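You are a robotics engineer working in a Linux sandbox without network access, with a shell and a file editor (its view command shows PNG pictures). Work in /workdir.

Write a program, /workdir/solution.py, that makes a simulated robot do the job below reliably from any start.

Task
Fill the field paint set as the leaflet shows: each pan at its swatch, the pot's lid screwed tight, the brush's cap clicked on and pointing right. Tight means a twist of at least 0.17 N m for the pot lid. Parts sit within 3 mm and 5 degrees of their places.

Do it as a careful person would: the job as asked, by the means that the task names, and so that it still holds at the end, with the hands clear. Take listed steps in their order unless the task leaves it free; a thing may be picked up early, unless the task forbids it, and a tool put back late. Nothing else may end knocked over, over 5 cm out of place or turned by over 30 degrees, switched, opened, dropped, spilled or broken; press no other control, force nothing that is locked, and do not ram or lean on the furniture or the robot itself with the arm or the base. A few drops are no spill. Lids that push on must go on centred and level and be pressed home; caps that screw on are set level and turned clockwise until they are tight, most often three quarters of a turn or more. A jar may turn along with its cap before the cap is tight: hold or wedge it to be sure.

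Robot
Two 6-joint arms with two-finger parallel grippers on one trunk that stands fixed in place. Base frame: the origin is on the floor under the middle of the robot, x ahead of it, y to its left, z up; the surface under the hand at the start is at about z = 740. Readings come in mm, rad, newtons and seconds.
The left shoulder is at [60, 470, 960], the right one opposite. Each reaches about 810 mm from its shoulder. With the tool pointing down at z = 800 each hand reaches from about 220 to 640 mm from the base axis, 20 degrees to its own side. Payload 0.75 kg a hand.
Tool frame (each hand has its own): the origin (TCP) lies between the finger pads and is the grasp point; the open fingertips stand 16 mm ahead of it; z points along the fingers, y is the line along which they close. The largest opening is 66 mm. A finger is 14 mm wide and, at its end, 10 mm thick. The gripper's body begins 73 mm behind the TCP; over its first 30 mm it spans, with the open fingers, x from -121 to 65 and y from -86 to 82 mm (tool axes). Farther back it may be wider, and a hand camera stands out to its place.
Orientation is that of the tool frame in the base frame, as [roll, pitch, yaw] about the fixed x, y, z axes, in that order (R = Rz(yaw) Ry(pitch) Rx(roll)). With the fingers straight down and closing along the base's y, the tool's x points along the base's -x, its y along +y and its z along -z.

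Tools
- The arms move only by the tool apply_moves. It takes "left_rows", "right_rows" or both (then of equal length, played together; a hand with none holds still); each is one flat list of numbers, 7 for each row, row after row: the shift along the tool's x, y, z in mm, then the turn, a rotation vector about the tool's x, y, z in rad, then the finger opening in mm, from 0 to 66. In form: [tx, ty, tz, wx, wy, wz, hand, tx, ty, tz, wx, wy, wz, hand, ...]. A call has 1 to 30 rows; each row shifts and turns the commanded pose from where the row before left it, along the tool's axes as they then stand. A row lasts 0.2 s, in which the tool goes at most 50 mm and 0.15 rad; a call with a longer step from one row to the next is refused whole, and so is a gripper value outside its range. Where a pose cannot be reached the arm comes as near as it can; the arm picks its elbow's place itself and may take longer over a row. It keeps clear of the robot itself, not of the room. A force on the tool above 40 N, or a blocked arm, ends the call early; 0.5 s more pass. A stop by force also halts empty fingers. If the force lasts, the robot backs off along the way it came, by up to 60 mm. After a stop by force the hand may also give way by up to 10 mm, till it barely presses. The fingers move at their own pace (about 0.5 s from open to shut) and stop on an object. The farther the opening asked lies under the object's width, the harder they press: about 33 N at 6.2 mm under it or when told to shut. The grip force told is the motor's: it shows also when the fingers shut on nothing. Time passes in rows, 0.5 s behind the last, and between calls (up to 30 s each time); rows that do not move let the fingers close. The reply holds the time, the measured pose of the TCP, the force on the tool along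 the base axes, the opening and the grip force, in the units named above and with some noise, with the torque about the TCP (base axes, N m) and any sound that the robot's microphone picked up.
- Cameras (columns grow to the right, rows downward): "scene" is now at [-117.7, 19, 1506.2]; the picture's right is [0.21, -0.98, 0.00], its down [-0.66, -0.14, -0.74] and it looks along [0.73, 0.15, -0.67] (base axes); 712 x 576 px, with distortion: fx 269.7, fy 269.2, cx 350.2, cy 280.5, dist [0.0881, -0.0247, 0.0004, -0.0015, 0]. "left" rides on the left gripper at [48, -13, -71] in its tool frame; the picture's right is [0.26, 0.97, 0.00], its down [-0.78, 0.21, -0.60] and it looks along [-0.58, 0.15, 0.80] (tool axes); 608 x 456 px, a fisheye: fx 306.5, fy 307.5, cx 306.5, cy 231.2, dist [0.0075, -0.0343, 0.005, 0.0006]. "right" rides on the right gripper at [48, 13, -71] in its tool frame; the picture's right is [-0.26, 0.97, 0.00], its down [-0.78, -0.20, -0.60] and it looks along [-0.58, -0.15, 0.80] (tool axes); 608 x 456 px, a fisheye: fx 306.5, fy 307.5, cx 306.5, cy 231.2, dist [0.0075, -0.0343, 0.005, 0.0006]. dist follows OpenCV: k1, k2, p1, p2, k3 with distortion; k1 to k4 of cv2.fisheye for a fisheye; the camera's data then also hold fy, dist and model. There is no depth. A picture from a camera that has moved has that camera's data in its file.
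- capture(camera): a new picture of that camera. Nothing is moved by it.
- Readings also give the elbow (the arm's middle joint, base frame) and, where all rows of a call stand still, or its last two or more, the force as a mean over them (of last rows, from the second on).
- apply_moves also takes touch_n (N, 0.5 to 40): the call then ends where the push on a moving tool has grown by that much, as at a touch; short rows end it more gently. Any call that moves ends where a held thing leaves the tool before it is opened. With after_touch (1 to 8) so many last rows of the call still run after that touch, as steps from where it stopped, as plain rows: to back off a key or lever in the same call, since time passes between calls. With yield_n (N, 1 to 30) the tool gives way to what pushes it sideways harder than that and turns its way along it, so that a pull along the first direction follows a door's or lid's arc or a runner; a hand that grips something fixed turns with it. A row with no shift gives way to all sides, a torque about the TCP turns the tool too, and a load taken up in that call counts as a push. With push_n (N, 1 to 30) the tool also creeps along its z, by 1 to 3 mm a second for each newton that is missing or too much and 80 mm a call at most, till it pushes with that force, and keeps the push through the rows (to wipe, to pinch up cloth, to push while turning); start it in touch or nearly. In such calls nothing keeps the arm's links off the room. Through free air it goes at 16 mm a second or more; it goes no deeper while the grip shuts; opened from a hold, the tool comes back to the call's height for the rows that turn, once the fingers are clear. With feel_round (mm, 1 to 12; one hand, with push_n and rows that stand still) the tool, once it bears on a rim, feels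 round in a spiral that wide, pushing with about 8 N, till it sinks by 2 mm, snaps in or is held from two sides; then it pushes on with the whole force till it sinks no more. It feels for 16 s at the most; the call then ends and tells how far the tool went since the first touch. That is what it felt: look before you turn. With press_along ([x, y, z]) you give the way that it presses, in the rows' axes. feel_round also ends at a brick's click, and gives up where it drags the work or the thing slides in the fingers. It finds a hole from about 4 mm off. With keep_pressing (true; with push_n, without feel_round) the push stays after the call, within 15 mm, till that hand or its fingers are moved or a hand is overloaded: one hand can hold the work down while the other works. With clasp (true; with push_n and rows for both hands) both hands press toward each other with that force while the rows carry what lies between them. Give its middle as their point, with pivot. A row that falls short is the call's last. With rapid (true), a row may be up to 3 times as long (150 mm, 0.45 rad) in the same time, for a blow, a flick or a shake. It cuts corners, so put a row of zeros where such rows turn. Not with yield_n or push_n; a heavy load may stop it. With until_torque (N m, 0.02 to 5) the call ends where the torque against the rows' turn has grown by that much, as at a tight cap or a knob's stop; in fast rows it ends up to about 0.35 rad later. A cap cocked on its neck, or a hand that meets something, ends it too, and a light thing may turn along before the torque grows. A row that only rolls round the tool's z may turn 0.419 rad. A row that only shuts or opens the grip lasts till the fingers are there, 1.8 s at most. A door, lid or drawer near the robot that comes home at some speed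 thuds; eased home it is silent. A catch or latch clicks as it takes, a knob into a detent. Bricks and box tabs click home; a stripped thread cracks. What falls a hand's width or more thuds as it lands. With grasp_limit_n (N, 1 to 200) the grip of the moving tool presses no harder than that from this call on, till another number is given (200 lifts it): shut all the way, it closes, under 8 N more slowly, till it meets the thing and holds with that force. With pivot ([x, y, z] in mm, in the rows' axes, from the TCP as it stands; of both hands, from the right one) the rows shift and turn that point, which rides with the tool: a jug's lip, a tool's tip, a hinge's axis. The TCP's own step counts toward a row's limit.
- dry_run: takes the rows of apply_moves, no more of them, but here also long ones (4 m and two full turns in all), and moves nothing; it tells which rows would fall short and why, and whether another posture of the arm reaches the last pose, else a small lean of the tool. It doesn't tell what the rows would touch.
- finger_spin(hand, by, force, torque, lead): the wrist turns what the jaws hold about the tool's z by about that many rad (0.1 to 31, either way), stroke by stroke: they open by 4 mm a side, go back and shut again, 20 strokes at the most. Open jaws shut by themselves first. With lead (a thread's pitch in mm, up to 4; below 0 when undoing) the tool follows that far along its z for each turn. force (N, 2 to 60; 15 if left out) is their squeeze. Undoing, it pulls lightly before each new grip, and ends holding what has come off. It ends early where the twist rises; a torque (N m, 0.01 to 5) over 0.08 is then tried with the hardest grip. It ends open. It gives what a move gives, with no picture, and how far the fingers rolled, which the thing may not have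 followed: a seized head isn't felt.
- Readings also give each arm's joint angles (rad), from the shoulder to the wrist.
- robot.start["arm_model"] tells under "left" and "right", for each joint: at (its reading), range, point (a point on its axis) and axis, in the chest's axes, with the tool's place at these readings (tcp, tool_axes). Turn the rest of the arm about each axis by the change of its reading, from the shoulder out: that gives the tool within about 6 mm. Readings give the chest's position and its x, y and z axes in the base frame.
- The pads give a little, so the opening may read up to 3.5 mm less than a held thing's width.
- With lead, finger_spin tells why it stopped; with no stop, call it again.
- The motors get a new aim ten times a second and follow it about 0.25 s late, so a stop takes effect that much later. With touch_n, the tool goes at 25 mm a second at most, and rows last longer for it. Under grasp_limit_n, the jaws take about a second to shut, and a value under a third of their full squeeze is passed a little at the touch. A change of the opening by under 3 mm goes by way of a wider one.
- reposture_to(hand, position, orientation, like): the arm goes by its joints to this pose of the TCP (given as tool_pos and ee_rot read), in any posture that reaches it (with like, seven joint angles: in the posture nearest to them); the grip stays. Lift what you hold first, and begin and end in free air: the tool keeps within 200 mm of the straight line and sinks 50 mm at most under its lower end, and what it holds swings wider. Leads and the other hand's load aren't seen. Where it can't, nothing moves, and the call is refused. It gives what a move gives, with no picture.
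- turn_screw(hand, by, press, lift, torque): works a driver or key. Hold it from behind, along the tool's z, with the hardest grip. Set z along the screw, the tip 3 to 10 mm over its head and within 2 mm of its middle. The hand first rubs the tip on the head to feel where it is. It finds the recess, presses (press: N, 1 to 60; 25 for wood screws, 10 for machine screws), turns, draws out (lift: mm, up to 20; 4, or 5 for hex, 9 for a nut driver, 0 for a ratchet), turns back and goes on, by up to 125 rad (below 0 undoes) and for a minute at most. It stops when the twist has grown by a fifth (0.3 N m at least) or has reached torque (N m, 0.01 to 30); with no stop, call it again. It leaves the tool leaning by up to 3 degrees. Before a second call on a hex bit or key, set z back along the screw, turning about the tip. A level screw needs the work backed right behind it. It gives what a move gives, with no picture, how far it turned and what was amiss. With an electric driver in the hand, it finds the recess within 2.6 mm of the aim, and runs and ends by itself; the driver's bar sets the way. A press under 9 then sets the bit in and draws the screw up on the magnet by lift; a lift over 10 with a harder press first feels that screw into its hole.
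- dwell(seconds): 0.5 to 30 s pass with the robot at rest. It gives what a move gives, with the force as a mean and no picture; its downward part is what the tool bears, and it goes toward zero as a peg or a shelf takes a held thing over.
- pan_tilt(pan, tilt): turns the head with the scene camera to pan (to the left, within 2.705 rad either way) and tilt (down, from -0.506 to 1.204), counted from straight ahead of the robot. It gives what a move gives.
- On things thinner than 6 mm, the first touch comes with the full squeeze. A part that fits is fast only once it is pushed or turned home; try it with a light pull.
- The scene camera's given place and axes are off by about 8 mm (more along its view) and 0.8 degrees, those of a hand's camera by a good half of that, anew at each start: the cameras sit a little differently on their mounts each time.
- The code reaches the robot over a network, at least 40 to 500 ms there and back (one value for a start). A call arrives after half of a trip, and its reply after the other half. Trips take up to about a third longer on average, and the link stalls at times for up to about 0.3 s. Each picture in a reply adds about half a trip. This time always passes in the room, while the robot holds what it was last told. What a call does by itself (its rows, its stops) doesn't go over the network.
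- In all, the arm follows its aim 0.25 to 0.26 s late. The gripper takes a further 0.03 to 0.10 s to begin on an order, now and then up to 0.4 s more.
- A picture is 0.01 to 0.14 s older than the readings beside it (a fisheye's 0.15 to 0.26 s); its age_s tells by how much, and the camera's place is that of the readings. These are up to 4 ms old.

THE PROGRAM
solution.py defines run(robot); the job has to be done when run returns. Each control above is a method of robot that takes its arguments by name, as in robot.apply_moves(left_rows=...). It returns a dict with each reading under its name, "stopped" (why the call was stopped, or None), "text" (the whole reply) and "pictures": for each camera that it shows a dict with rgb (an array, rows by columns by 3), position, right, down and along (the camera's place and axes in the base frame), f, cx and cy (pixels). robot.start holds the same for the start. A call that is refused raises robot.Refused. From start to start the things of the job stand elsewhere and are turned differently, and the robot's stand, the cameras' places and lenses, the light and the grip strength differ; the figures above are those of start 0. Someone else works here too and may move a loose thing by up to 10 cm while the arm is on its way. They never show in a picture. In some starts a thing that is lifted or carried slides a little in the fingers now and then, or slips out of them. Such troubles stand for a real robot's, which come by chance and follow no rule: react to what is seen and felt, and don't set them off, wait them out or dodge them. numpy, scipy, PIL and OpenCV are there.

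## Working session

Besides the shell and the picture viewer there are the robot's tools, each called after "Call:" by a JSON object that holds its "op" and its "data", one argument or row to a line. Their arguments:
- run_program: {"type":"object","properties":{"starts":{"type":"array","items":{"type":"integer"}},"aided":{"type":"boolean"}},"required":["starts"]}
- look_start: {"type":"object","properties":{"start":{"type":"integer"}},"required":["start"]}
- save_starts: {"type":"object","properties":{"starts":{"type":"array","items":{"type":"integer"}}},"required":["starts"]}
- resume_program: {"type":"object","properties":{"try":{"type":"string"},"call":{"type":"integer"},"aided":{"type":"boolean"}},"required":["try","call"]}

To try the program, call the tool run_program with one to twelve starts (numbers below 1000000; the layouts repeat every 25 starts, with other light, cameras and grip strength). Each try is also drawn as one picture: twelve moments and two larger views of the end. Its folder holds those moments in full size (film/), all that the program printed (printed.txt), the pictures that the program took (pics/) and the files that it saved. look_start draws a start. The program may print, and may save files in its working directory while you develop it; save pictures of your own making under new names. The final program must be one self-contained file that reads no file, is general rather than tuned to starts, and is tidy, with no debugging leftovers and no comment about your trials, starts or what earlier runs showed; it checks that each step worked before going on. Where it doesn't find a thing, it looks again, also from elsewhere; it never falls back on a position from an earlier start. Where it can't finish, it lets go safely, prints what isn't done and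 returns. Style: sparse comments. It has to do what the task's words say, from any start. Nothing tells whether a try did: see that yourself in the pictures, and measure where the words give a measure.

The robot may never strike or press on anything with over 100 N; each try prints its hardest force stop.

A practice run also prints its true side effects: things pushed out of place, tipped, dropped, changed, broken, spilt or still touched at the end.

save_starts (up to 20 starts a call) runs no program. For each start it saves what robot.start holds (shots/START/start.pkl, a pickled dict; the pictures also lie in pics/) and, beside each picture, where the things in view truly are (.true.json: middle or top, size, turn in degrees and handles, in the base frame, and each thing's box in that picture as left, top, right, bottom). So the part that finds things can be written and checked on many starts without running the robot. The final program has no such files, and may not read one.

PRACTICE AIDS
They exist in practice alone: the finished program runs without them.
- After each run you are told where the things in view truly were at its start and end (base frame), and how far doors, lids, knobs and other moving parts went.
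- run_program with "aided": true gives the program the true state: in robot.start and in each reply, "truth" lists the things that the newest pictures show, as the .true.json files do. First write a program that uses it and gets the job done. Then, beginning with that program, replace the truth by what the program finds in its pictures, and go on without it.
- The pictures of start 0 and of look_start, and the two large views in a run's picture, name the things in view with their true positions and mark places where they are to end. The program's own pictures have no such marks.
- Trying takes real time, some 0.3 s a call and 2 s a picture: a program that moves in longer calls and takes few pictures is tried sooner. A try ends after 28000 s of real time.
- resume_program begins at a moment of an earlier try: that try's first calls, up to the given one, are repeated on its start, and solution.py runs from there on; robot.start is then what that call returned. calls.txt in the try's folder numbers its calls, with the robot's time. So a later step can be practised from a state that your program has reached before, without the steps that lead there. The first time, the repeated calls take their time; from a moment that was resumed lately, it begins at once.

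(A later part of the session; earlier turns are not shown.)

```bash
cd /workdir/dev; cat src/e_things.py
```

```text
# ---------------------------------------------------------------- the loose things

PIXEL = 1.5
SKEWS = (-26 * DEG, -13 * DEG, 13 * DEG, 26 * DEG)
WAYS = np.array([(-1.0, 1), (-1, -1), (1, 1), (1, -1)])


def level_picture(view, z):
    """The picture as a plan at height z: its logarithm, where it is free, and each pixel's place."""
    spans = [np.arange(max(low, at - 240), min(high, at + 240), PIXEL) for (low, high), at in zip(FIELD, view.eye)]
    places = np.stack(np.meshgrid(*spans, [z]), -1)[:, :, 0]
    if min(places.shape[:2]) < 80:
        return None
    pixels = view.project(places)
    free = view.covers(places) & (sample(view.free, pixels, cv2.INTER_NEAREST) > 0)
    return (np.log(sample(view.image, pixels) + 8), free, places) if free.sum() > 1000 else None


def ridges(plan):
    return np.minimum(cv2.morphologyEx(plan[..., 2], cv2.MORPH_TOPHAT, np.ones((5, 5))), 0.2)


def colours_at(view, pose, **spans):
    """Hue, saturation and value of the picture on a grid of a thing's points."""
    colours = sample(view.image, view.project(carry(pose, grid_of(**spans)[:, :3])))
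    return cv2.cvtColor(colours[None] / 255, cv2.COLOR_RGB2HSV)[0].T


def oblongs(view, mask, size):
    """Level poses for the mask's blobs that are about as large as the top of a box."""
    for _, blob in blobs(mask & (view.free > 0), 25):
        border = max(cv2.findContours(blob.astype(np.uint8), cv2.RETR_EXTERNAL, cv2.CHAIN_APPROX_NONE)[0], key=len)
        points = view.on_level(border[:, 0], MAT_Z + size[2])[:, :2].astype(np.float32)
        centre, sides, angle = cv2.minAreaRect(points)
        shares = np.sort(sides) / size[:2]
        if 0.6 < shares.min() and shares.max() < 1.27 and cv2.contourArea(points) > 0.65 * np.prod(sides):
            yield flat(*centre, MAT_Z + size[2] / 2, (angle + 90 * (sides[0] > sides[1])) * DEG)


class Thing:
    """A part of the set, with its looks, the ways to hold it and its place in the base.

    period is the turn about z that leaves it the same, or 0 if any does; bite is how far above
    its bottom the fingertips end; headings are those from which the jaws can take it.
    """
    period = likeness = np.pi
    faint, clarity, flat_top, bite, rise, let_go = 4.0, 0.7, True, 8.5, 3.3, 6.0
    floors, tilts = (MAT_Z, TABLE_Z, BASE_Z - DEPTH, BASE_Z), [(0, 0)]
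    headings, leans = np.arange(4) * np.pi / 2, np.array([-16, -8, 0, 8, 16, 24, 31, 38, 45]) * DEG
    skews, marks, fastening, give = (), (), None, 4.5
    leeway = 0.7, 0.7, 0.7, 0.015, 0.015, 0.03

    def __init__(self):
        self.pose = self.held = self.last_seen = self.trouble = None
        self.placed, self.fast, self.seen_from, self.turned = False, False, np.inf, np.eye(4)
        self.misses = {'left': 0, 'right': 0}
        if self.name in HOLLOWS:
            self.seat = flat(*HOLLOWS[self.name][:2], self.size[2] / 2 - DEPTH)
            self.room = np.array(HOLLOWS[self.name][2:])

    @property
    def done(self):
        return self.placed and (self.fast or not self.fastening)

    @property
    def solid(self):
        return corners(self.size)

    @cached_property
    def hull(self):
        """Points all over its bounding box."""
        spans = zip('xyz', self.solid.min(0), self.solid.max(0))
        return grid_of(**{axis: np.linspace(low, high, 2 + int((high - low) / 20)) for axis, low, high in spans})[:, :3]

    @property
    def box(self):
        low, high = self.solid.min(0), self.solid.max(0)
        return self.pose @ frame((low + high) / 2), high - low, not self.period

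    @property
    def turns(self):
        return np.array([flat(0, 0, 0, yaw) for yaw in np.arange(0, 6.2, self.period or np.pi / 8)])

    def grips(self):
        """Hand poses in the thing's frame; those askew are for what lies far off."""
        angles = list(product(self.headings, self.leans))
        angles += [(heading + skew, lean) for heading, skew, lean in product(self.headings, self.skews, self.leans[-3:])]
        return np.array([flat(0, 0, 0, heading) @ self.grip(lean) for heading, lean in angles])

    def grip(self, lean):
        return frame((3 * np.tan(lean), 0, self.bite - self.size[2] / 2 + 7 * abs(np.sin(lean))), pointing(0, lean))

    def widths(self, grips):
        return np.where(np.abs(grips[..., 0, 1]) > 0.7, *self.size[:2])

    def spans(self, grips):
        return self.widths(grips) + 25 * self.skew(grips)

    def skew(self, grips):
        return np.abs(grips[..., :2, 1]).min(-1) * bool(self.skews)

    def squared(self, held):
        """Its pose in the hand once the jaws have centred it and turned it to face them."""
        if not self.period:
            held = held @ flat(0, 0, 0, np.arctan2(-held[1, 0], held[1, 1]))
        jaw = held[1, :3]
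        face = np.sign(jaw) * (np.abs(jaw) == np.abs(jaw).max())
        return frame(held[:3, 3] * (1, 0, 1), held[:3, :3] @ turn(np.cross(face, jaw)))

    def update(self, pose, view):
        """Takes a new pose, turned as much like the old one as the thing's shape allows."""
        if self.pose is not None:
            back = yaw_of(inv(pose) @ self.pose)
            pose = pose @ flat(0, 0, 0, back - wrap(back, self.likeness) if self.period else back)
        self.pose, self.last_seen, self.seen_from = pose, pose[:3, 3], norm(view.eye - pose[:3, 3])

    def lose(self):
        self.pose, self.held, self.placed, self.fast, self.seen_from = None, None, False, False, np.inf

    def corner(self, way):
        return np.r_[(way if self.period else unit(way)) * self.size[:2] / 2, -self.size[2] / 2]

    def tipped(self, way, inset, depth):
        """Its pose in the base, tipped so that a bottom corner leads into the hollow, inset from the walls."""
        lead = self.corner(way)[:2] * 2 / self.size[:2]
        slope = lead * self.rise / self.size[:2]
        rotation = turn((-slope[1], slope[0], 0))
        place = np.r_[self.seat[:2, 3] + lead * (self.room / 2 - inset), -depth]
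        return frame(place - rotation @ self.corner(way), rotation)

    def ways(self, scene):
        return WAYS

    def arrival(self, way):
        return self.tipped(way, 0.5, 3.5)

    def waiting(self, way):
        """Its pose in the base while the hand's camera looks for the base."""
        return raised(self.arrival(way), 24)

    def stations(self, way):
        return [self.arrival(way)]

    def outcomes(self):
        """The poses it may have come to rest in, counted from its place: in it, or with one side on the rim."""
        yield np.eye(4)
        for way in np.vstack([np.eye(3)[:2], -np.eye(3)[:2]]):
            length = self.size @ abs(way)
            low = -way * length / 2 - UP * self.size[2] / 2
            rotation = turn(np.cross(way, UP) * np.arcsin(DEPTH / (length - 1.5)))
            yield frame(low + 2 * way - rotation @ low, rotation)

    def fits_in(self, off):
        """Whether a pose, counted from its place, is near enough."""
        rise = np.ptp(carry(off, corners(self.size * (1, 1, 0)))[:, 2])
        return norm(off[:3, 3]) < 2.5 and rise < 2.7

    def fit_in_hand(self, view, held):
        """Its fit at a pose in the hand, or nearby if it has plainly slid between the pads."""
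        best = still = self.fit(view, view.hand @ held, (0.15, 0.15, 0.15, 0.004, 0.004, 0.004), (9, 6, 4, 3, 2, 2))
        jaw = np.abs(held[1, :3])
        for slide in ((0, 0, 0), (4, 0, 0), (-4, 0, 0), (0, 0, 4), (0, 0, -4), (4, 0, 6), (-4, 0, 6)):
            if best.share > 0.82:
                break
            fit = self.fit(view, view.hand @ shifted(held, slide), np.r_[2 - 1.5 * jaw, 0.02 + 0.06 * jaw], (10, 7, 4, 3, 2, 2))
            best = max(best, fit, key=lambda f: f.quality + 0.12 * (f is still))
        return best

    def meets(self, scene):
        """The things that the hand may come close to as this one goes in."""
        return [self]

    def awkwardness(self, grips):
        return (np.maximum(0, slant(grips) - 0.35) / 0.12) ** 2 + (self.skew(grips) / 0.07) ** 2

    def fit(self, view, guess, spread, reaches):
        paint_in_hand = isinstance(self, Pan) and self.held is not None
        return Fit(view, self.edges, guess, spread, reaches, view.lit if paint_in_hand else None, faint=self.faint)

    def looks_right(self, view, pose):
        return True

    def guesses(self, view, base):
        """Where a plan of the picture is most like the thing's pattern."""
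        level = level_picture(view, MAT_Z + self.size[2] - 2)
        if level is None:
            return
        plan, free, places = level
        feature = self.feature(plan).astype(np.float32)
        weight = cv2.blur(free.astype(np.float32), (41, 41)) + 1e-6
        feature = cv2.GaussianBlur(np.where(free, feature, cv2.blur(feature * free, (41, 41)) / weight), (0, 0), 1)
        half = int(norm(self.size[:2]) / 2 / PIXEL) + 7
        x, y = np.meshgrid(*[np.arange(-half, half + 1) * PIXEL] * 2)
        yaws = np.arange(0, np.pi if self.period else 0.01, 5 / self.size.max())
        patterns = [self.pattern(x * np.cos(yaw) + y * np.sin(yaw), y * np.cos(yaw) - x * np.sin(yaw)) for yaw in yaws]
        scores = np.array([cv2.filter2D(feature, -1, pattern.astype(np.float32)) for pattern in patterns])
        best = scores.max(0) * free
        least = 0.5 * best.max()
        for _ in range(4):
            row, column = np.unravel_index(best.argmax(), best.shape)
            guess = flat(*places[row, column, :2], MAT_Z + self.size[2] / 2, yaws[scores[:, row, column].argmax()])
            if best[row, column] > least and self.looks_right(view, guess):
                yield from [guess, guess @ flat(0, 0, 0, np.pi)][:1 + (self.period > np.pi)]
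            cv2.circle(best, (int(column), int(row)), 12, 0, -1)

    def settle(self, view, guess, base, likely):
        """The best fit near a guess: level, preferably on the floor nearest a likely height, or else aslant."""
        top = np.array([0, 0, self.size[2] / 2 * self.flat_top])
        pixel = view.project(carry(guess, top))

        def resting(floor, tilt=(0, 0)):
            rotation = turn(UP * yaw_of(guess)) @ turn((*tilt, 0))
            return frame(view.on_level(pixel, floor + self.size[2] / 2 + top[2]) - rotation @ top, rotation)

        floors = [floor for floor in self.floors if (floor > MAT_Z + 10) == on_base(base, resting(floor))] or [MAT_Z]
        floors.sort(key=lambda floor: abs(floor - likely))
        fits = [self.fit(view, resting(floor), (5, 5, 1.2, 0.008, 0.008, 0.15), (7, 5, 3, 2, 2)) for floor in floors]
        vague = (norm(view.eye - guess[:3, 3]) / 450) ** 2
        level = max(fits, key=lambda fit: fit.quality + vague * (fit is fits[0]))
        if not 0.25 < level.quality < 0.85:
            return level
        fits = [self.fit(view, resting(np.mean(floors[:2]) + 2, tilt), (5, 5, 4, 0.1, 0.1, 0.15), (8, 5, 4, 3, 2, 2))
                for tilt in self.tilts]
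        return max([level] + fits, key=lambda fit: fit.quality + max(0.12, vague) * (fit is level))

    def accepts(self, view, fit):
        place = fit.pose[:3, 3]
        return (fit.share > 0.72 and fit.share * fit.seen > 0.62 and TABLE_Z - 5 < place[2] < BASE_Z + 50
                and view.covers(place) and self.looks_right(view, fit.pose))

    def find(self, view, base):
        """The fit of the thing wherever this picture shows it, or None."""
        fits = [self.settle(view, guess, base, self.floors[0]) for guess in self.guesses(view, base)]
        return max((fit for fit in fits if self.accepts(view, fit)), key=lambda fit: fit.quality * fit.seen, default=None)


def contrast(inside, around):
    """A pattern that sums to the difference between two regions."""
    around = around & ~inside
    return inside / inside.sum() - around / around.sum()


class Pan(Thing):
    size = np.array([19.0, 30.0, 13.0])
    faint, clarity, skews = 12.0, 0.87, SKEWS

    def __init__(self, colour):
        self.name, self.colour = f'{colour} pan', colour
        lack = 1.1 - cv2.cvtColor(np.float32([[(HUES[colour], 0.85, 0.85)]]), cv2.COLOR_HSV2RGB)[0, 0]
        self.marks = rectangle(0, 0, 6.5, 17.05, 28.05, lack / lack.sum(), step=1.5)
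        super().__init__()

    def ways(self, scene):
        """Toward a filled neighbour, so that the raised side hangs over an empty slot."""
        after = scene.pans[scene.pans.index(self) + 1:][:1]
        return WAYS[2:] if after and after[0].placed else WAYS[:2]

    def awkwardness(self, grips):
        return super().awkwardness(grips) + 4 * (self.widths(grips) < 25)

    def edges(self, eye):
        return self.marks

    def fit_in_hand(self, view, held):
        """Blur makes the paint look smaller and so farther off: the distance counts only after a plain slide."""
        fit = super().fit_in_hand(view, held)
        ray, back = unit(fit.pose[:3, 3] - view.eye), (view.hand @ held - fit.pose)[:3, 3]
        if norm(np.cross(ray, back)) < 2.2:
            fit.pose = shifted(fit.pose, ray * (back @ ray))
        return fit

    def guesses(self, view, base):
        for guess in oblongs(view, view.paints[self.colour], self.size):
            below = view.on_level(view.project(carry(guess, (0, 0, 6.5))), BASE_Z)
            if norm(carry(base, SWATCHES) - below, axis=1).min() > 7:
                yield guess


class Eraser(Thing):
    name, size, skews = 'eraser', np.array([24.0, 35.8, 14.0]), SKEWS
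    tilts = [(0.42, 0), (-0.42, 0), (0, 0.42), (0, -0.42)]

    def edges(self, eye):
        top = rectangle(0, 0, 6.1, *(self.size[:2] - 0.2), DARKER, step=2, trim=2.5)
        near = (np.cross(top[:, 3:6], UP) * unit(eye - top[:, :3])).sum(1) > 0.08
        return np.vstack([outline(corners(self.size - 4), eye, 2), top[near]])

    def guesses(self, view, base):
        """Grey patches that are smooth within an edge."""
        smooth = np.log(cv2.GaussianBlur(view.image, (0, 0), 1.0) + 8)
        slope = norm([cv2.Sobel(smooth, -1, *order, scale=1 / 8) for order in ((1, 0), (0, 1))], axis=(0, 3))
        grey, found = np.ptp(smooth, axis=-1) < 0.4, []
        for limit in (0.012, 0.018, 0.027, 0.04, 0.06):
            for guess in oblongs(view, grey & (slope < limit), self.size):
                if view.covers(guess[:3, 3]) and all(apart(guess, other) > 3 for other in found):
                    found.append(guess)
        return found

    def looks_right(self, view, pose):
        _, saturation, value = colours_at(view, pose, x=(-6, 0, 6), y=(-11, -4, 4, 11), z=[7])
        colours = [np.log(sample(view.image, view.project(carry(pose, ring(0, 0, 7, radius)[:, :3]))) + 8) for radius in (7, 30)]
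        blueness = [np.median(colour[:, 2] - colour[:, 1]) for colour in colours]
        return np.median(saturation) < 0.33 and value.std() < 0.07 * value.mean() and blueness[0] > blueness[1] + 0.025


class Plate(Thing):
    name, size = 'mixing plate', np.array([85.0, 48.0, 14.0])
    tilts = [(0.15, 0), (-0.15, 0), (0, 0.15), (0, -0.15)]
    headings, skews, rise = (0, np.pi), SKEWS[1:3], 4.0
    marks = np.vstack([rectangle(0, 0, 7, 79.1, 42.3, BRIGHTER, trim=5)]
                      + [line((x + 1.4 * side, -21 * side, 3.9), (x + 1.4 * side, 21 * side, 3.9), DARKER, trim=3)
                         for x in (-14, 14) for side in (1, -1)])
    shell = (corners((76.5, 39.5, 0))[::2, None] + drum((5.7, 3), (-5.7, 2.1))[::3]).reshape(-1, 3)
    feature = staticmethod(ridges)

    def edges(self, eye):
        return np.vstack([self.marks, outline(self.shell, eye, 1.3, step=3)])

    @staticmethod
    def pattern(x, y):
        whole = (abs(x) < 44) & (abs(y) < 25.5)
        return contrast(whole & ((abs(x) > 38) | (abs(y) > 19.5) | (abs(abs(x) - 14) < 3)), whole)


class Pot(Thing):
    name, size, period = 'pot', np.array([42.0, 42.0, 40.0]), 0
    bite, rise, give, headings = 18.0, 4.5, 6.5, np.arange(16) * np.pi / 8
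    mouth = ring(0, 0, 20, 16.45, BRIGHTER)
    solid = drum((-20, 21), (8, 21), (20, 18.4))
    shell = drum((-18.6, 19.6), (7.6, 19.6), (18.6, 16.95))
    feature = staticmethod(ridges)

    def edges(self, eye):
        return np.vstack([self.mouth, outline(self.shell, eye, 1.4, step=2.5)])

    @staticmethod
    def pattern(x, y):
        return contrast(abs(np.hypot(x, y) - 17.5) < 2.5, np.hypot(x, y) < 24)


class Lid(Thing):
    name, size, period, faint = 'lid', np.array([44.5, 44.5, 12.0]), 0, 5.0
    bite, clarity, headings, fastening = 4.0, 0.62, Pot.headings, 'screwed on'
    floors = Thing.floors + (BASE_Z + 29,)
    seat, leeway = flat(*HOLLOWS['pot'][:2], 31), (1, 1, 1, 0.02, 0.02, 0.04)
    solid = drum((-6, 22.25), (3.5, 22.25), (6, 19.75))

    def ways(self, scene):
        return WAYS[:1]

    def arrival(self, way):
        return raised(self.seat, 5)

    def outcomes(self):
        return [frame(UP * height) for height in (0, 2.5, 5)]

    def fits_in(self, off):
        return -2 < off[2, 3] < 7.5 and norm(off[:2, 3]) < 3 and tilt_of(off) < 5 * DEG

    def meets(self, scene):
        return [self, scene.pot]

    def awkwardness(self, grips):
        return (slant(grips) / 0.04) ** 2

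    def edges(self, eye):
        return outline(self.solid, eye, 0, (1, 0, -0.6))

    @staticmethod
    def feature(plan):
        return -plan.max(-1)

    @staticmethod
    def pattern(x, y):
        return contrast(np.hypot(x, y) < 21, np.hypot(x, y) < 31)

    def looks_right(self, view, pose):
        _, saturation, value = colours_at(view, pose, x=(-11, 0, 11), y=(-11, 0, 11), z=[6])
        return np.median(saturation) < 0.4 and value.max() < 0.55 * view.brightness and value.std() < 0.03


class ShutPot(Thing):
    """The pot with the lid run down on it; it is held by the lid."""
    name, size, period, faint, clarity = 'pot', Pot.size, 0, Lid.faint, Lid.clarity
    bite, rise, headings, leans, fastening = 34.0, Pot.rise, Pot.headings, [0], 'screwed tight'
    lid, top = Lid(), frame((0, 0, 16))
    solid = np.vstack([Pot.solid, carry(top, Lid.solid)])
    feature, pattern = staticmethod(Lid.feature), staticmethod(Lid.pattern)

    def grip(self, lean):
        return self.top @ self.lid.grip(lean)

    def widths(self, grips):
        return self.lid.widths(grips)

    def edges(self, eye):
        lid = self.lid.edges(eye - self.top[:3, 3]) + np.r_[self.top[:3, 3], np.zeros(6)]
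        body = outline(np.vstack([Pot.shell, 0.94 * self.solid]), eye, 1.4)
        return lid if self.held is None else np.vstack([lid, body[body[:, 2] < 5]])

    def looks_right(self, view, pose):
        return self.lid.looks_right(view, pose @ self.top)


class Rod(Thing):
    period, flat_top = 2 * np.pi, False
    floors = (MAT_Z + 8, MAT_Z, TABLE_Z, BASE_Z - DEPTH, BASE_Z)
    let_go, leeway = 4.0, (2, 0.4, 0.25, 0.02, 0.02, 0.02)
    turns = np.array([frame(rotation=turn((roll * DEG, 0, 0))) for roll in (0, -8, 8, -16, 16)])

    def grips(self):
        return np.array([frame((x, 0, 6.5 * abs(np.sin(lean)) - 3), pointing(heading, lean))
                         for x, heading, lean in product(self.holds, (0, np.pi), self.leans)])

    def ways(self, scene):
        return WAYS[:1]

    @staticmethod
    def tube_edges(solid, eye, change):
        """The ends count thrice, as they tell how far off it is."""
        edges = outline(solid, eye, 0, change, step=1.8)
        return np.repeat(edges, 1 + 2 * (np.abs(edges[:, 3]) < 0.7), 0)


class Brush(Rod):
    """Its pose is that of the handle's middle, with x toward the bristles."""
    name, size, likeness = 'brush', np.array([70.0, 12.0, 12.0]), 2 * np.pi
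    seat, holds, tint = flat(GROOVE_END + 35, GROOVE_Y, 6 - DEPTH), (0, 7, 13), (0.5, 0, -0.5)
    handle = drum((-35, 4.1), (-33.3, 5.7), (34.4, 5.7), (35, 5.1), axis=0)
    head = drum((36, 4), (48, 4), (62, 2.75), (68, 2.75), (81, 0.8), axis=0)
    solid = np.vstack([handle, head])

    def arrival(self, way):
        return shifted(self.seat, (3.5, 0, 7))

    def outcomes(self):
        return [frame((x, 0, 0)) for x in (0, 2.5, 5, 7.5)] + [frame((-3, 0, 2.5), turn((0, 4 * DEG, 0)))]

    def fits_in(self, off):
        return -2 < off[0, 3] < 9 and abs(off[1, 3]) < 2.2 and off[2, 3] < 1.5 and tilt_of(off) < 5 * DEG

    def edges(self, eye):
        head = outline(self.head, eye)
        return np.vstack([self.tube_edges(self.handle, eye, self.tint), head[(head[:, 0] > 42) & (head[:, 0] < 70)]])

    @staticmethod
    def feature(plan):
        return np.clip(plan[..., 2] - plan[..., 0], 0.15, 0.5)

    @staticmethod
    def pattern(x, y):
        return contrast((abs(x) < 35) & (abs(y) < 5.5), (abs(x) < 41) & (abs(y) < 12))

    def looks_right(self, view, pose):
        hue, saturation, _ = colours_at(view, pose, x=range(-30, 31, 5))
        return np.mean((abs(hue - 220) < 35) & (saturation > 0.15)) > 0.8


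class Cap(Rod):
    """Its x runs from the mouth to the shut end."""
    name, size = 'cap', np.array([54.0, 12.0, 12.0])
    seat, holds, fastening = shifted(Brush.seat, (62, 0, 0)), (0, 20), 'clicked on'
    tint, clarity, mouth_seen = (-0.35, 0, 0.65), 0.45, False
    solid = drum((-27.05, 5.62), (25, 5.62), (26.4, 4.9), (27.05, 3.4), axis=0)

    def arrival(self, way):
        return shifted(self.seat, (26, 0, 0))

    def entry(self):
        """Its pose in the base with the mouth in the groove, ahead of the bristles."""
        return shifted(self.seat, (56, 0, 0))

    def stations(self, way):
        return [self.arrival(way), self.entry(), self.waiting(way)]

    def waiting(self, way):
        return shifted(self.seat, (-40, 0, 45))

    def outcomes(self):
        return [frame((x, 0, 0)) for x in range(0, 37, 3)]

    def fits_in(self, off):
        return -3 < off[0, 3] < 38 and norm(off[1:3, 3]) < 3 and tilt_of(off) < 6 * DEG

    def meets(self, scene):
        return [self, scene.brush]

    def lose(self):
        super().lose()
        self.mouth_seen = False

    def shows_mouth(self, view, end):
        """Whether the end at +1 or -1 along x is dark and uneven, as the opening is."""
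        face = colours_at(view, self.pose, x=[27 * end], y=np.linspace(-3, 3, 9), z=np.linspace(-2.5, 2.5, 9))[2]
        tube = colours_at(view, self.pose, x=range(-20, 21, 5), y=(-4, -2, 0, 2, 4), z=[4])[2]
        dark, bright = np.percentile(face, (10, 90))
        say('mouth', float(dark ** 2 / bright / np.median(tube)))  #dev
        return dark ** 2 < 0.37 * bright * np.median(tube)

    def edges(self, eye):
        return self.tube_edges(self.solid, eye, self.tint)

    @staticmethod
    def feature(plan):
        return np.clip(plan[..., 1] - plan[..., 2], 0.5, 1.0)

    @staticmethod
    def pattern(x, y):
        return contrast((abs(x) < 26) & (abs(y) < 5.5), (abs(x) < 33) & (abs(y) < 12))

    def looks_right(self, view, pose):
        hue, saturation, _ = colours_at(view, pose, x=range(-21, 22, 3), y=(-3, 0, 3))
        return ((abs(hue - 45) < 15) & (saturation > 0.45)).reshape(3, -1).any(0).mean() > 0.8


class CappedBrush(Brush):
    """The brush with its cap clicked on."""
    top, clarity = frame((62, 0, 0)), 0.6
    solid = np.vstack([Brush.handle, carry(top, Cap.solid)])

    def arrival(self, way):
        return shifted(self.seat, (2, 0, 7))

    def edges(self, eye):
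        edges = self.tube_edges(self.solid, eye, Brush.tint)
        edges[edges[:, 0] > 35, 6:] = Cap.tint
        return edges
```

```bash
cd /workdir/dev; cat src/f_scene.py
```

```text
# ---------------------------------------------------------------- what stands where, and what is in reach

PLAY = 9.0
HOVER = 40.0
HOPELESS = 90.0
FINGER_POINTS = np.array([(x, side * y, -back) for back, side in product((0, 4, 9, 15, 22, 30, 40, 52, 66), (1, -1))
                          for x in (-max(7, 2.3 + 0.35 * back), 0, 7 + 0.22 * back) for y in (0, max(10, 2 + 0.42 * back))])
FINGER_SIDES = np.array([(0, side / 2, 0) for _, side, _ in product(range(9), (1, -1), range(6))])
BODY_POINTS = np.vstack([grid_of(x=(-27, 25), y=np.linspace(-86, 86, 7), z=(-86, -120)),
                         grid_of(x=(45, 68), y=(-26, 0, 26), z=(-85, -105)),
                         grid_of(x=(-123, -92, -62), y=(-28, 28), z=(-109, -155))])[:, :3]


def hand_points(hands, openings):
    """Points all over the hand, for each of its poses and openings."""
    jaws = FINGER_POINTS + FINGER_SIDES * np.broadcast_to(openings, len(hands))[:, None, None]
    points = np.concatenate([jaws, np.broadcast_to(BODY_POINTS, (len(hands), *BODY_POINTS.shape))], 1)
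    return points @ hands[:, :3, :3].transpose(0, 2, 1) + hands[:, None, :3, 3]


def gaps(points, box):
    """How far points lie outside a box or an upright cylinder."""
    pose, size, is_round = box
    local = np.abs(carry(inv(pose), points))
    out = local - size / 2
    if is_round:
        out = np.stack([norm(local[..., :2], axis=-1) - size[0] / 2, out[..., 2]], -1)
    return norm(np.maximum(out, 0), axis=-1) + np.minimum(out.max(-1), 0)


class Scene:
    """What is known of the table, and the choice of grips and places that follows from it."""

    def __init__(self, arms):
        self.arms = arms
        self.pans = [Pan(colour) for colour in HUES]
        self.eraser, self.plate, self.pot, self.lid, self.brush, self.cap = Eraser(), Plate(), Pot(), Lid(), Brush(), Cap()
        self.things = self.pans + [self.eraser, self.plate, self.pot, self.lid, self.brush, self.cap]
        self.base = self.mat = None
        self.fixtures = []

    def standing(self, *ignored):
        return [thing for thing in self.things if thing.pose is not None and thing.held is None and thing not in ignored]

    def boxes(self, *ignored):
        base = [] if self.base is None else [(raised(self.base, -9), BASE_SIZE, False)]
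        return base + self.fixtures + [thing.box for thing in self.standing(*ignored)]

    def covered(self, thing, pose):
        """Whether a pose for the eraser lies in the plate, whose wells look like it."""
        return thing is self.eraser and self.plate in self.standing() and gaps(pose[:3, 3], self.plate.box) < 4

    def join(self, part, whole):
        """From here on a part and its lid or cap are one thing, which stands in its place."""
        whole.pose, whole.last_seen, whole.placed = self.base @ whole.seat, part.last_seen, True
        at = self.things.index(part)
        self.things[at:at + 2] = [whole]
        return whole

    def move_base(self, pose):
        for thing in self.standing():
            if thing.placed:
                thing.pose = pose @ inv(self.base) @ thing.pose
        self.base = pose

    def note_furniture(self):
        """The mat lies at least under what stands level on it, the rods' rests under them, the leaflet behind it all."""
        level = [thing for thing in self.standing(self.plate, self.eraser) if thing.box[0][2, 3] - thing.size[2] / 2 > MAT_Z - 4]
        points = np.vstack([carry(self.base, corners(BASE_SIZE))] + [carry(thing.pose, thing.solid) for thing in level])
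        self.mat = cv2.convexHull(points[:, :2].astype(np.float32))
        foot = max([points[:, 0].max()] + [carry(thing.pose, thing.solid)[:, 0].max() - 15 for thing in self.standing()]) + 35
        leaflet = frame((foot, self.base[1, 3], TABLE_Z), turn((0, 12 * DEG, 0))) @ frame((50, 0, 160))
        self.fixtures.append((leaflet, np.array([100, 560, 320]), False))
        for rod, places in ((self.brush, (-26, 26)), (self.cap, (-21, 21))):
            if rod.pose is not None:
                self.fixtures += [(rod.pose @ frame((x, 0, -7)), np.array([6, 23, 14]), False) for x in places]

    def clearances(self, points, ignored=(), floor=MAT_Z):
        """For each set of points, its distance from each obstacle."""
        return np.stack([points[..., 2].min(-1) - floor] + [gaps(points, box).min(-1) for box in self.boxes(*ignored)], -1)

    def effort(self, arm, hands, openings, ignored=(), floor=MAT_Z, margin=16):
        """A cost for each of these poses: it grows as the arm nears its limits or the hand nears things."""
        cost = np.full(len(hands), np.inf)
        stretch = np.maximum(arm.chain.stretch(hands), arm.chain.stretch(frame(UP * HOVER) @ hands))
        near = np.flatnonzero(stretch < arm.chain.reach - margin)
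        if len(near):
            q = arm.postures(hands[near])
            points = hand_points(hands[near], np.broadcast_to(openings, len(hands))[near])
            clear = self.clearances(points, ignored, floor)
            cost[near] = ((np.maximum(0, stretch[near] - arm.chain.reach + 45) / 15) ** 2 + (q[:, 5] / 2.2) ** 4
                          + (np.maximum(0, 0.7 - q[:, 4]) / 0.2) ** 2 + (slant(hands[near]) / 0.4) ** 2
                          + (10 * np.exp(-clear / 1.8) + 30 * np.maximum(0, -clear)).sum(-1))
        return np.nan_to_num(cost, nan=np.inf, posinf=np.inf)

    def taking(self, arm, thing, pose, grips):
        floor = min(MAT_Z, carry(pose, thing.solid)[:, 2].min()) - 2
        return self.effort(arm, pose @ grips, thing.spans(grips) + PLAY, [thing], floor) + (thing.skew(grips) / 0.12) ** 2

    def seating(self, arm, thing, grips, from_here=False):
        """For each grip, the least cost of putting the thing in its place, and that place's turn and way."""
        choices = list(product(thing.turns, thing.ways(self)))
        stations = np.array([[self.base @ pose @ spin @ grips for pose in thing.stations(way)] for spin, way in choices])
        openings = np.tile(thing.widths(grips) + thing.let_go, len(choices))
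        costs = np.max([self.effort(arm, np.vstack(hands), openings, thing.meets(self), margin=9 if from_here else 20)
                        for hands in stations.swapaxes(0, 1)], 0)
        if from_here:
            costs += 2 * arm.detour(np.vstack([self.base @ thing.waiting(way) @ spin @ grips for spin, way in choices]))
        else:
            costs += 6 * thing.misses[arm.side]
        costs = costs.reshape(len(choices), -1) + thing.awkwardness(grips)
        return costs.min(0), [choices[i] for i in costs.argmin(0)]

    def spare_places(self, thing):
        """Free spots on the mat."""
        low, high = self.mat.min((0, 1)), self.mat.max((0, 1))
        spots = grid_of(x=np.arange(low[0], high[0], 24), y=np.arange(low[1], high[1], 24), z=[MAT_Z + thing.size[2] / 2])[:, :3]
        radius = norm(thing.solid[:, :2], axis=1).max()
        inside = np.array([cv2.pointPolygonTest(self.mat, spot[:2], True) for spot in spots]) > min(radius, 20) - 5
        free = self.clearances(spots[:, None], [thing], 0).min(-1) > min(radius, 48) + 7
        return spots[inside & free]

    def stopover(self, thing, first, grips, costs, second):
        """The best place for one arm to set a thing down and another to take it from: cost, first grip and place."""
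        others = thing.grips()
        seat = self.seating(second, thing, others)[0]
        others, seat = others[np.argsort(seat)[:14]], np.sort(seat)[:14]
        spots = self.spare_places(thing)
        far = sum(np.maximum(0, norm((spots - arm.chain.shoulder)[:, :2], axis=1) - 500) ** 2 for arm in (first, second))
        best = np.inf, None, None
        for spot in spots[np.argsort(far + norm(spots - self.base[:3, 3], axis=1))[:5]]:
            for yaw in np.arange(0, thing.period or 0.1, np.pi / 8):
                rest = flat(*spot, yaw)
                if self.clearances(carry(rest, thing.hull)[None], [thing], 0).min() < 6:
                    continue
                onward = (self.taking(second, thing, rest, others) + seat).min()
                if onward + costs.min() < best[0]:
                    there = self.taking(first, thing, rest, np.vstack(thing.turns[:, None] @ grips)).reshape(-1, len(grips))
                    cost = there.min(0) + costs
                    if cost.min() + onward < best[0]:
                        best = cost.min() + onward, grips[cost.argmin()], rest @ thing.turns[there[:, cost.argmin()].argmin()]
        return best

    def plan(self, thing):
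        """The arm and grip to take a thing with, and where to set it down first if one move will not do."""
        grips = thing.grips()
        take = {arm: self.taking(arm, thing, thing.pose, grips) + arm.detour(raised(thing.pose, HOVER) @ grips) for arm in self.arms}
        seat = {arm: self.seating(arm, thing, grips)[0] for arm in self.arms}
        best = min(((costs.min(), arm, grips[costs.argmin()], None) for arm in self.arms for costs in [take[arm] + seat[arm]]),
                   key=lambda option: option[0])
        for first, second in product(self.arms, repeat=2):
            bother = 7 + 2 * (first is not second)
            if take[first].min() + seat[second].min() + bother < min(best[0], HOPELESS):
                few = np.argsort(take[first])[:14]
                cost, grip, rest = self.stopover(thing, first, grips[few], take[first][few], second)
                if cost + bother < best[0]:
                    best = cost + bother, first, grip, rest
        if best[0] > HOPELESS:
            raise Trouble(f'no way was found to bring the {thing.name} to its place')
        return best
```

```bash
cd /workdir/dev; sed -n 305,372p src/g_job.py; cat src/a_geometry.py; cat src/d_base.py
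```

```text
    def insert(self, arm, way):
        """Dips a corner of the load into its hollow, slides that against the walls and lets go."""
        thing = arm.load
        self.aim(arm, self.hand_for(thing, thing.tipped(way, INSET, -2)), 1.5)
        home, inward = carry(thing.tipped(way, 0, DEPTH), thing.corner(way)), np.r_[way, -1]

        def dip(pose, pace):
            """Gives what the corner still lacks toward the two walls and the floor."""
            hand = self.hand_for(thing, pose)
            self.move(arm, raised(hand, max(0, 1 - self.headroom(hand, arm.width))), pace=pace, touching=True)
            say('    dip', (home - carry(self.load_pose(arm), thing.corner(way))) * inward, arm.force, self.headroom(arm.pose, arm.width))  #dev
            return (home - carry(self.load_pose(arm), thing.corner(way))) * inward

        dip(thing.tipped(way, INSET, 3.5), 3)
        beyond = np.array([1.2, 1.2, 0.5])
        for _ in range(3):
            lack = dip(shifted(thing.tipped(way, 0, DEPTH), beyond * inward), 1.5)
            more = np.clip(lack + (0.4, 0.4, -1.2), 0, 1.5)
            if more.max() < 0.3:
                break
            beyond += more
        if lack[2] > DEPTH - 1.2:
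            self.move(arm, raised(arm.pose, 15), pace=10)
        else:
            self.release(arm)

    def lay(self, arm, way):
        """Lets the brush roll into its groove from just above it."""
        thing = arm.load
        hand = self.hand_for(thing, thing.arrival(way))
        lowest = self.headroom(hand, arm.width)
        self.aim(arm, raised(hand, 3 - lowest), 1.2)
        self.move(arm, raised(hand, 0.5 - lowest), pace=2, touching=True)
        say('    lay', self.load_pose(arm)[:3, 3], rotvec(self.load_pose(arm)) / DEG)  #dev
        self.release(arm)

    def cover(self, arm, way):
        """Sets the lid level on the pot's neck; where it bears on the rim it is drawn to the middle."""
        lid = arm.load
        on_neck = lid.arrival(way)
        self.aim(arm, self.hand_for(lid, raised(on_neck, 7)), 1.0, 2.0)
        shift = np.array([0, 0, 0.5])
        for _ in range(4):
            self.move(arm, self.hand_for(lid, shifted(on_neck, shift)), pace=2, touching=True)
            miss = self.load_pose(arm)[:3, 3] - on_neck[:3, 3]
            say('    cover', miss, arm.force, self.tru(arm, 'pot'))  #dev
            if miss[2] < 2.3:
                self.release(arm)
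                return
            shift[:2] -= 1.5 * unit(miss[:2])
        self.move(arm, raised(arm.pose, 15), pace=10)

    def slide_on(self, arm, way):
        """Lowers the cap's mouth into the groove ahead of the bristles and slides it over them."""
        cap = arm.load
        entry = cap.entry()
        self.aim(arm, self.hand_for(cap, raised(entry, 8)), 1.2)
        self.move(arm, self.hand_for(cap, raised(entry, -0.5)), pace=3, touching=True)
        say('    entry', self.load_pose(arm)[:3, 3] - entry[:3, 3], arm.force, self.tru(arm, 'brush', 'base'))  #dev
        self.move(arm, self.hand_for(cap, cap.arrival(way)), pace=3, touching=True)
        say('    slid', self.load_pose(arm)[:3, 3] - cap.arrival(way)[:3, 3], arm.force, self.tru(arm, 'brush', 'base'))  #dev
        self.release(arm)

    def tru(self, arm, *names):  #dev
        T = arm.reply.get('truth') or []; T = T['things'] if isinstance(T, dict) else T  #dev
        return ' | '.join(f"{t['name'].split()[-1]} {t['centre']} y{t['yaw']:.0f} t{t['tilt']}" for t in T if any(n in t['name'] for n in names))  #dev

"""Fills the field paint set: pans, eraser, mixing plate, pot and lid, brush and cap.

Lengths are in mm and poses are 4x4 matrices in the robot's base frame. A hand's pose is that
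of its fingertips, and a thing's pose is that of its middle.
"""
from functools import cached_property
from itertools import chain, product

import cv2
import numpy as np
from scipy.optimize import least_squares
from scipy.spatial.transform import Rotation

DEG = np.pi / 180
UP = np.array([0.0, 0.0, 1.0])
TABLE_Z, MAT_Z, BASE_Z = 740.0, 751.0, 769.0
FIELD = (190.0, 700.0), (-480.0, 520.0)


def say(*a): pass  #dev
def note(*a, **k): pass  #dev
class Trouble(Exception):
    """A step did not go as meant."""


# ---------------------------------------------------------------- geometry

def turn(vector):
    return Rotation.from_rotvec(vector).as_matrix()


def rotvec(matrix):
    return Rotation.from_matrix(matrix[..., :3, :3]).as_rotvec()


def frame(position=(0, 0, 0), rotation=np.eye(3)):
    pose = np.eye(4)
    pose[:3, :3], pose[:3, 3] = rotation, position
    return pose


def flat(x, y, z, yaw=0.0):
    return frame((x, y, z), turn(UP * yaw))


def shifted(pose, shift):
    return frame(pose[:3, 3] + shift, pose[:3, :3])


def raised(pose, height):
    return shifted(pose, UP * height)


def carry(pose, points):
    return np.asarray(points, float) @ pose[:3, :3].T + pose[:3, 3]


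def yaw_of(pose):
    return np.arctan2(pose[1, 0] - pose[0, 1], pose[0, 0] + pose[1, 1])


def tilt_of(pose):
    return np.arccos(np.clip(pose[2, 2], -1, 1))


def slant(hands):
    """How far fingers point from straight down."""
    return np.arccos(np.clip(-hands[..., 2, 2], -1, 1))


def wrap(angle, period=2 * np.pi):
    return (angle + period / 2) % period - period / 2


def unit(vector):
    return vector / (np.linalg.norm(vector, axis=-1, keepdims=True) + 1e-12)


def apart(a, b):
    return np.linalg.norm(a[:2, 3] - b[:2, 3])


def alike(a, b, distance, angle):
    return norm(a[:3, 3] - b[:3, 3]) < distance and norm(rotvec(inv(a) @ b)) < angle


def pointing(heading, lean=0.0, roll=0.0):
    """Fingers down with the camera looking toward heading; a lean swings the tips that way."""
    return Rotation.from_euler('xyz', [roll, -lean, heading]).as_matrix() @ np.diag([-1.0, 1, -1])


def corners(size):
    return np.array(list(product((-0.5, 0.5), repeat=3))) * size


inv = np.linalg.inv
norm = np.linalg.norm


# ---------------------------------------------------------------- the paint set's base

# Hues of the swatches from left to right; the base's x runs to the right, its z starts at its top.
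HUES = {'yellow': 55, 'orange': 31, 'red': 2, 'pink': 328, 'purple': 268,
        'blue': 225, 'teal': 177, 'green': 108, 'brown': 18}
SWATCHES = np.array([((i - 4) * 23.0, 68.2, 0) for i in range(9)])
GROOVE_Y, GROOVE_END, GROOVE_WIDTH = -71.0, -20.2, 13.3
BASE_SIZE = np.array([226.0, 170.0, 18.0])
HOLLOWS = {f'{name} pan': (x, 34.0, 19.8, 30.8) for name, x in zip(HUES, SWATCHES[:, 0])}
HOLLOWS.update({'mixing plate': (-58.0, -28.0, 86.2, 49.3), 'eraser': (17.0, -28.0, 25.2, 37.2), 'pot': (76.0, -28.0, 43.2, 43.2)})
DEPTH = 5.0
STRIP_EDGES = rectangle(0, 68.2, 0, 212, 24, DARKER, step=4)
OUTER_EDGES = rectangle(0, 0, 0, *BASE_SIZE[:2], BRIGHTER, step=5)
HOLLOW_EDGES = np.vstack([ring(x, y, 0, w / 2, BRIGHTER, 36) if name == 'pot' else rectangle(x, y, 0, w, l, BRIGHTER, step=4)
                          for name, (x, y, w, l) in HOLLOWS.items()]
                         + [rectangle(46.4, GROOVE_Y, 0, 133.2, GROOVE_WIDTH, BRIGHTER, step=5)])
HOLLOW_EDGES = HOLLOW_EDGES[HOLLOW_EDGES[:, 0] < 112]


def on_base(base, pose):
    return (np.abs(carry(inv(base), pose[:3, 3])[:2]) < BASE_SIZE[:2] / 2).all()


def base_edges(eye):
    facing = (np.cross(OUTER_EDGES[:, 3:6], UP) * (eye - OUTER_EDGES[:, :3])).sum(1) > 0
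    return np.vstack([STRIP_EDGES, HOLLOW_EDGES, OUTER_EDGES[~facing]])


def paint_masks(image):
    """For each paint, the pixels that may be of its colour."""
    hue, saturation, value = cv2.split(cv2.cvtColor(image / 255, cv2.COLOR_RGB2HSV))
    off = {name: np.abs(wrap(hue - centre, 360)) for name, centre in HUES.items()}
    bright = value / np.percentile(value, 75)
    masks = {name: (off[name] < 22) & (saturation > 0.3) & (bright > 0.25) for name in HUES}
    masks['yellow'] = (off['yellow'] < 11) & (saturation > 0.5) & (bright > 0.6)
    masks['orange'] = (off['orange'] < 14) & (saturation > 0.6) & (bright > 0.75)
    masks['red'] = (off['red'] < 10) & (saturation > 0.6) & (bright > 0.55)
    masks['pink'] &= np.abs(wrap(hue - 322, 360)) < 24
    masks['brown'] = (off['brown'] < 13) & (saturation > 0.5) & (bright < 0.8) & (bright > 0.15)
    return masks


def blobs(mask, least):
    count, labels, stats, centres = cv2.connectedComponentsWithStats(mask.astype(np.uint8), connectivity=4)
    return ((centres[i], labels == i) for i in range(1, count) if stats[i, 4] >= least)


def swatch_rows(view):
    """Colours that stand in a row as the swatches do: the base's rough pose, their order and pixels."""
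    marks = [(i, centre) for i, name in enumerate(list(HUES)[:8]) for centre, _ in blobs(view.paints[name] & (view.free > 0), 14)]
    if len(marks) < 3:
        return []
    order, pixels = np.array([mark[0] for mark in marks]), np.array([mark[1] for mark in marks])
    places = view.on_level(pixels, BASE_Z)[:, :2]
    rows, best = [], []
    for a, b in zip(*np.nonzero(order[None] > order[:, None] + 1)):
        step = (places[b] - places[a]) / (order[b] - order[a])
        if 18 < norm(step) < 29:
            miss = norm(places - places[a] - np.outer(order - order[a], step), axis=1)
            pose = flat(*(places[a] + (4 - order[a]) * step), BASE_Z, np.arctan2(step[1], step[0])) @ frame(-SWATCHES[4])
            rows.append((np.maximum(0, 5 - miss).sum(), miss < 4, pose))
    for _, member, pose in sorted(rows, key=lambda row: -row[0]):
        if member.sum() >= 3 and all(apart(pose, other[0]) > 20 for other in best):
            best.append((pose, order[member], pixels[member]))
    return best[:2]


def hidden(view, pose, filling, margin):
    return view.without([carry(pose @ thing.seat, thing.solid) for thing in filling], margin)


def base_from_swatches(view, rough, order, pixels, filling):
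    """Fits the swatches, then the edges ever farther from them."""
    def misses(x):
        moved = rough @ frame(x[:3], turn(x[3:]))
        return np.r_[(view.project(carry(moved, SWATCHES[order])) - pixels).ravel(), x[:3] / 20, x[3:] / 0.03]

    x = least_squares(misses, np.zeros(6), loss='soft_l1').x
    pose = prior = rough @ frame(x[:3], turn(x[3:]))
    spread = (10, 10, 10, 0.04, 0.04, 0.05)
    free = hidden(view, pose, filling, 4)
    pose = Fit(view, lambda eye: STRIP_EDGES, prior, spread, (8, 5), free).pose
    for radius in (45, 60, 80, 110, 150):
        def nearby(eye):
            edges = base_edges(eye)
            return edges[norm(edges[:, None, :3] - SWATCHES[order], axis=2).min(1) < radius]
        pose = Fit(view, nearby, prior, spread, (5, 3), free, pose).pose
    return pose


def swatches_agree(view, pose, free):
    pixels = view.project(carry(pose, SWATCHES[:8]))
    seen = sample(free, pixels, cv2.INTER_NEAREST) > 0
    hue = cv2.cvtColor(sample(view.image, pixels)[None] / 255, cv2.COLOR_RGB2HSV)[0, :, 0]
    right = np.abs(wrap(hue - list(HUES.values())[:8], 360)) < 25
    return right[seen].sum() >= 0.6 * seen.sum()


def filled_edges(view, pose, filling):
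    """The base's edges that the things in it leave in view, and the marks on those things."""
    parts = [(base_edges(carry(inv(pose), view.eye)), filling)]
    parts += [(thing.marks + np.r_[thing.seat[:3, 3], np.zeros(6)], [other for other in filling if other.size[2] > 20])
              for thing in filling if len(thing.marks)]
    return np.vstack([edges[sample(hidden(view, pose, things, 2), view.project(carry(pose, edges[:, :3])), cv2.INTER_NEAREST) > 0]
                      for edges, things in parts])


def fit_base(view, guess, filling, span):
    """The pose of the base, with these things in it, within span of a guess, or None."""
    edges = filled_edges(view, guess, filling)
    if len(edges) < 60:
        return None
    steps = np.linspace(-span, span, 13)
    moves = grid_of(x=steps, y=steps, yaw=steps[::2] / 200)
    move = moves[sweep(view, edges, guess, moves).argmax()]
    start = guess @ frame(move[:3], turn(move[3:]))
    edges = filled_edges(view, start, filling)
    if len(edges) < 60:
        return None
    fit = Fit(view, lambda eye: edges, start, (10, 10, 1, 0.004, 0.004, 0.05), (4, 4, 3, 2, 2))
    view.last_base = fit  #dev
    if fit.support > 60 and fit.share > 0.6 and swatches_agree(view, fit.pose, hidden(view, fit.pose, filling, 2)):
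        return fit
    return None


def find_base(view, guess=None, filling=()):
    fit = None if guess is None else fit_base(view, guess, filling, 6.0)
    if fit is None or fit.share < 0.75:
        fits = [fit_base(view, base_from_swatches(view, *row, filling), filling, 1.0) for row in swatch_rows(view)]
        fit = max(filter(None, fits + [fit]), key=lambda f: f.support, default=None)
    return fit


def calibrate(arms, sightings):
    """Sets joint offsets and camera turns so that the base is seen level, at its height and at rest."""
    owner = np.array([arms.index(arm) for arm, _, _ in sightings])
    joints, seen = (np.array([sighting[i] for sighting in sightings]) for i in (1, 2))
    turned = [rotvec(arm.mount @ inv(arm.stated_mount)) for arm in arms]

    def misses(x):
        poses = np.empty_like(seen)
        for i, (arm, part) in enumerate(zip(arms, x.reshape(2, 9))):
            if (owner == i).any():
                mount = frame(rotation=turn(part[6:] - turned[i])) @ arm.mount
                poses[owner == i] = arm.chain.pose(joints[owner == i] + part[:6]) @ mount @ seen[owner == i]
        yaws = np.arctan2(poses[:, 1, 0], poses[:, 0, 0])
        prior = x.reshape(2, 9) / (0.015, 0.05, 0.05, 0.05, 0.05, 0.05, 0.007, 0.007, 0.007)
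        return np.r_[poses[:, :2, 2].ravel() / 0.004, (poses[:, 2, 3] - BASE_Z) / 0.7,
                     np.diff(poses[:, :2, 3], axis=0).ravel(), wrap(np.diff(yaws)) / 0.005, prior.ravel()]

    x = np.ravel([np.r_[arm.offset, spin] for arm, spin in zip(arms, turned)])
    for loss in ('soft_l1', 'cauchy'):
        x = least_squares(misses, x, loss=loss, f_scale=2.0, x_scale=0.01, max_nfev=15).x
    say('residual', np.abs(misses(x)).max())  #dev
    for arm, part, spin in zip(arms, x.reshape(2, 9), turned):
        arm.offset, arm.mount = part[:6], frame(rotation=turn(part[6:] - spin)) @ arm.mount
```

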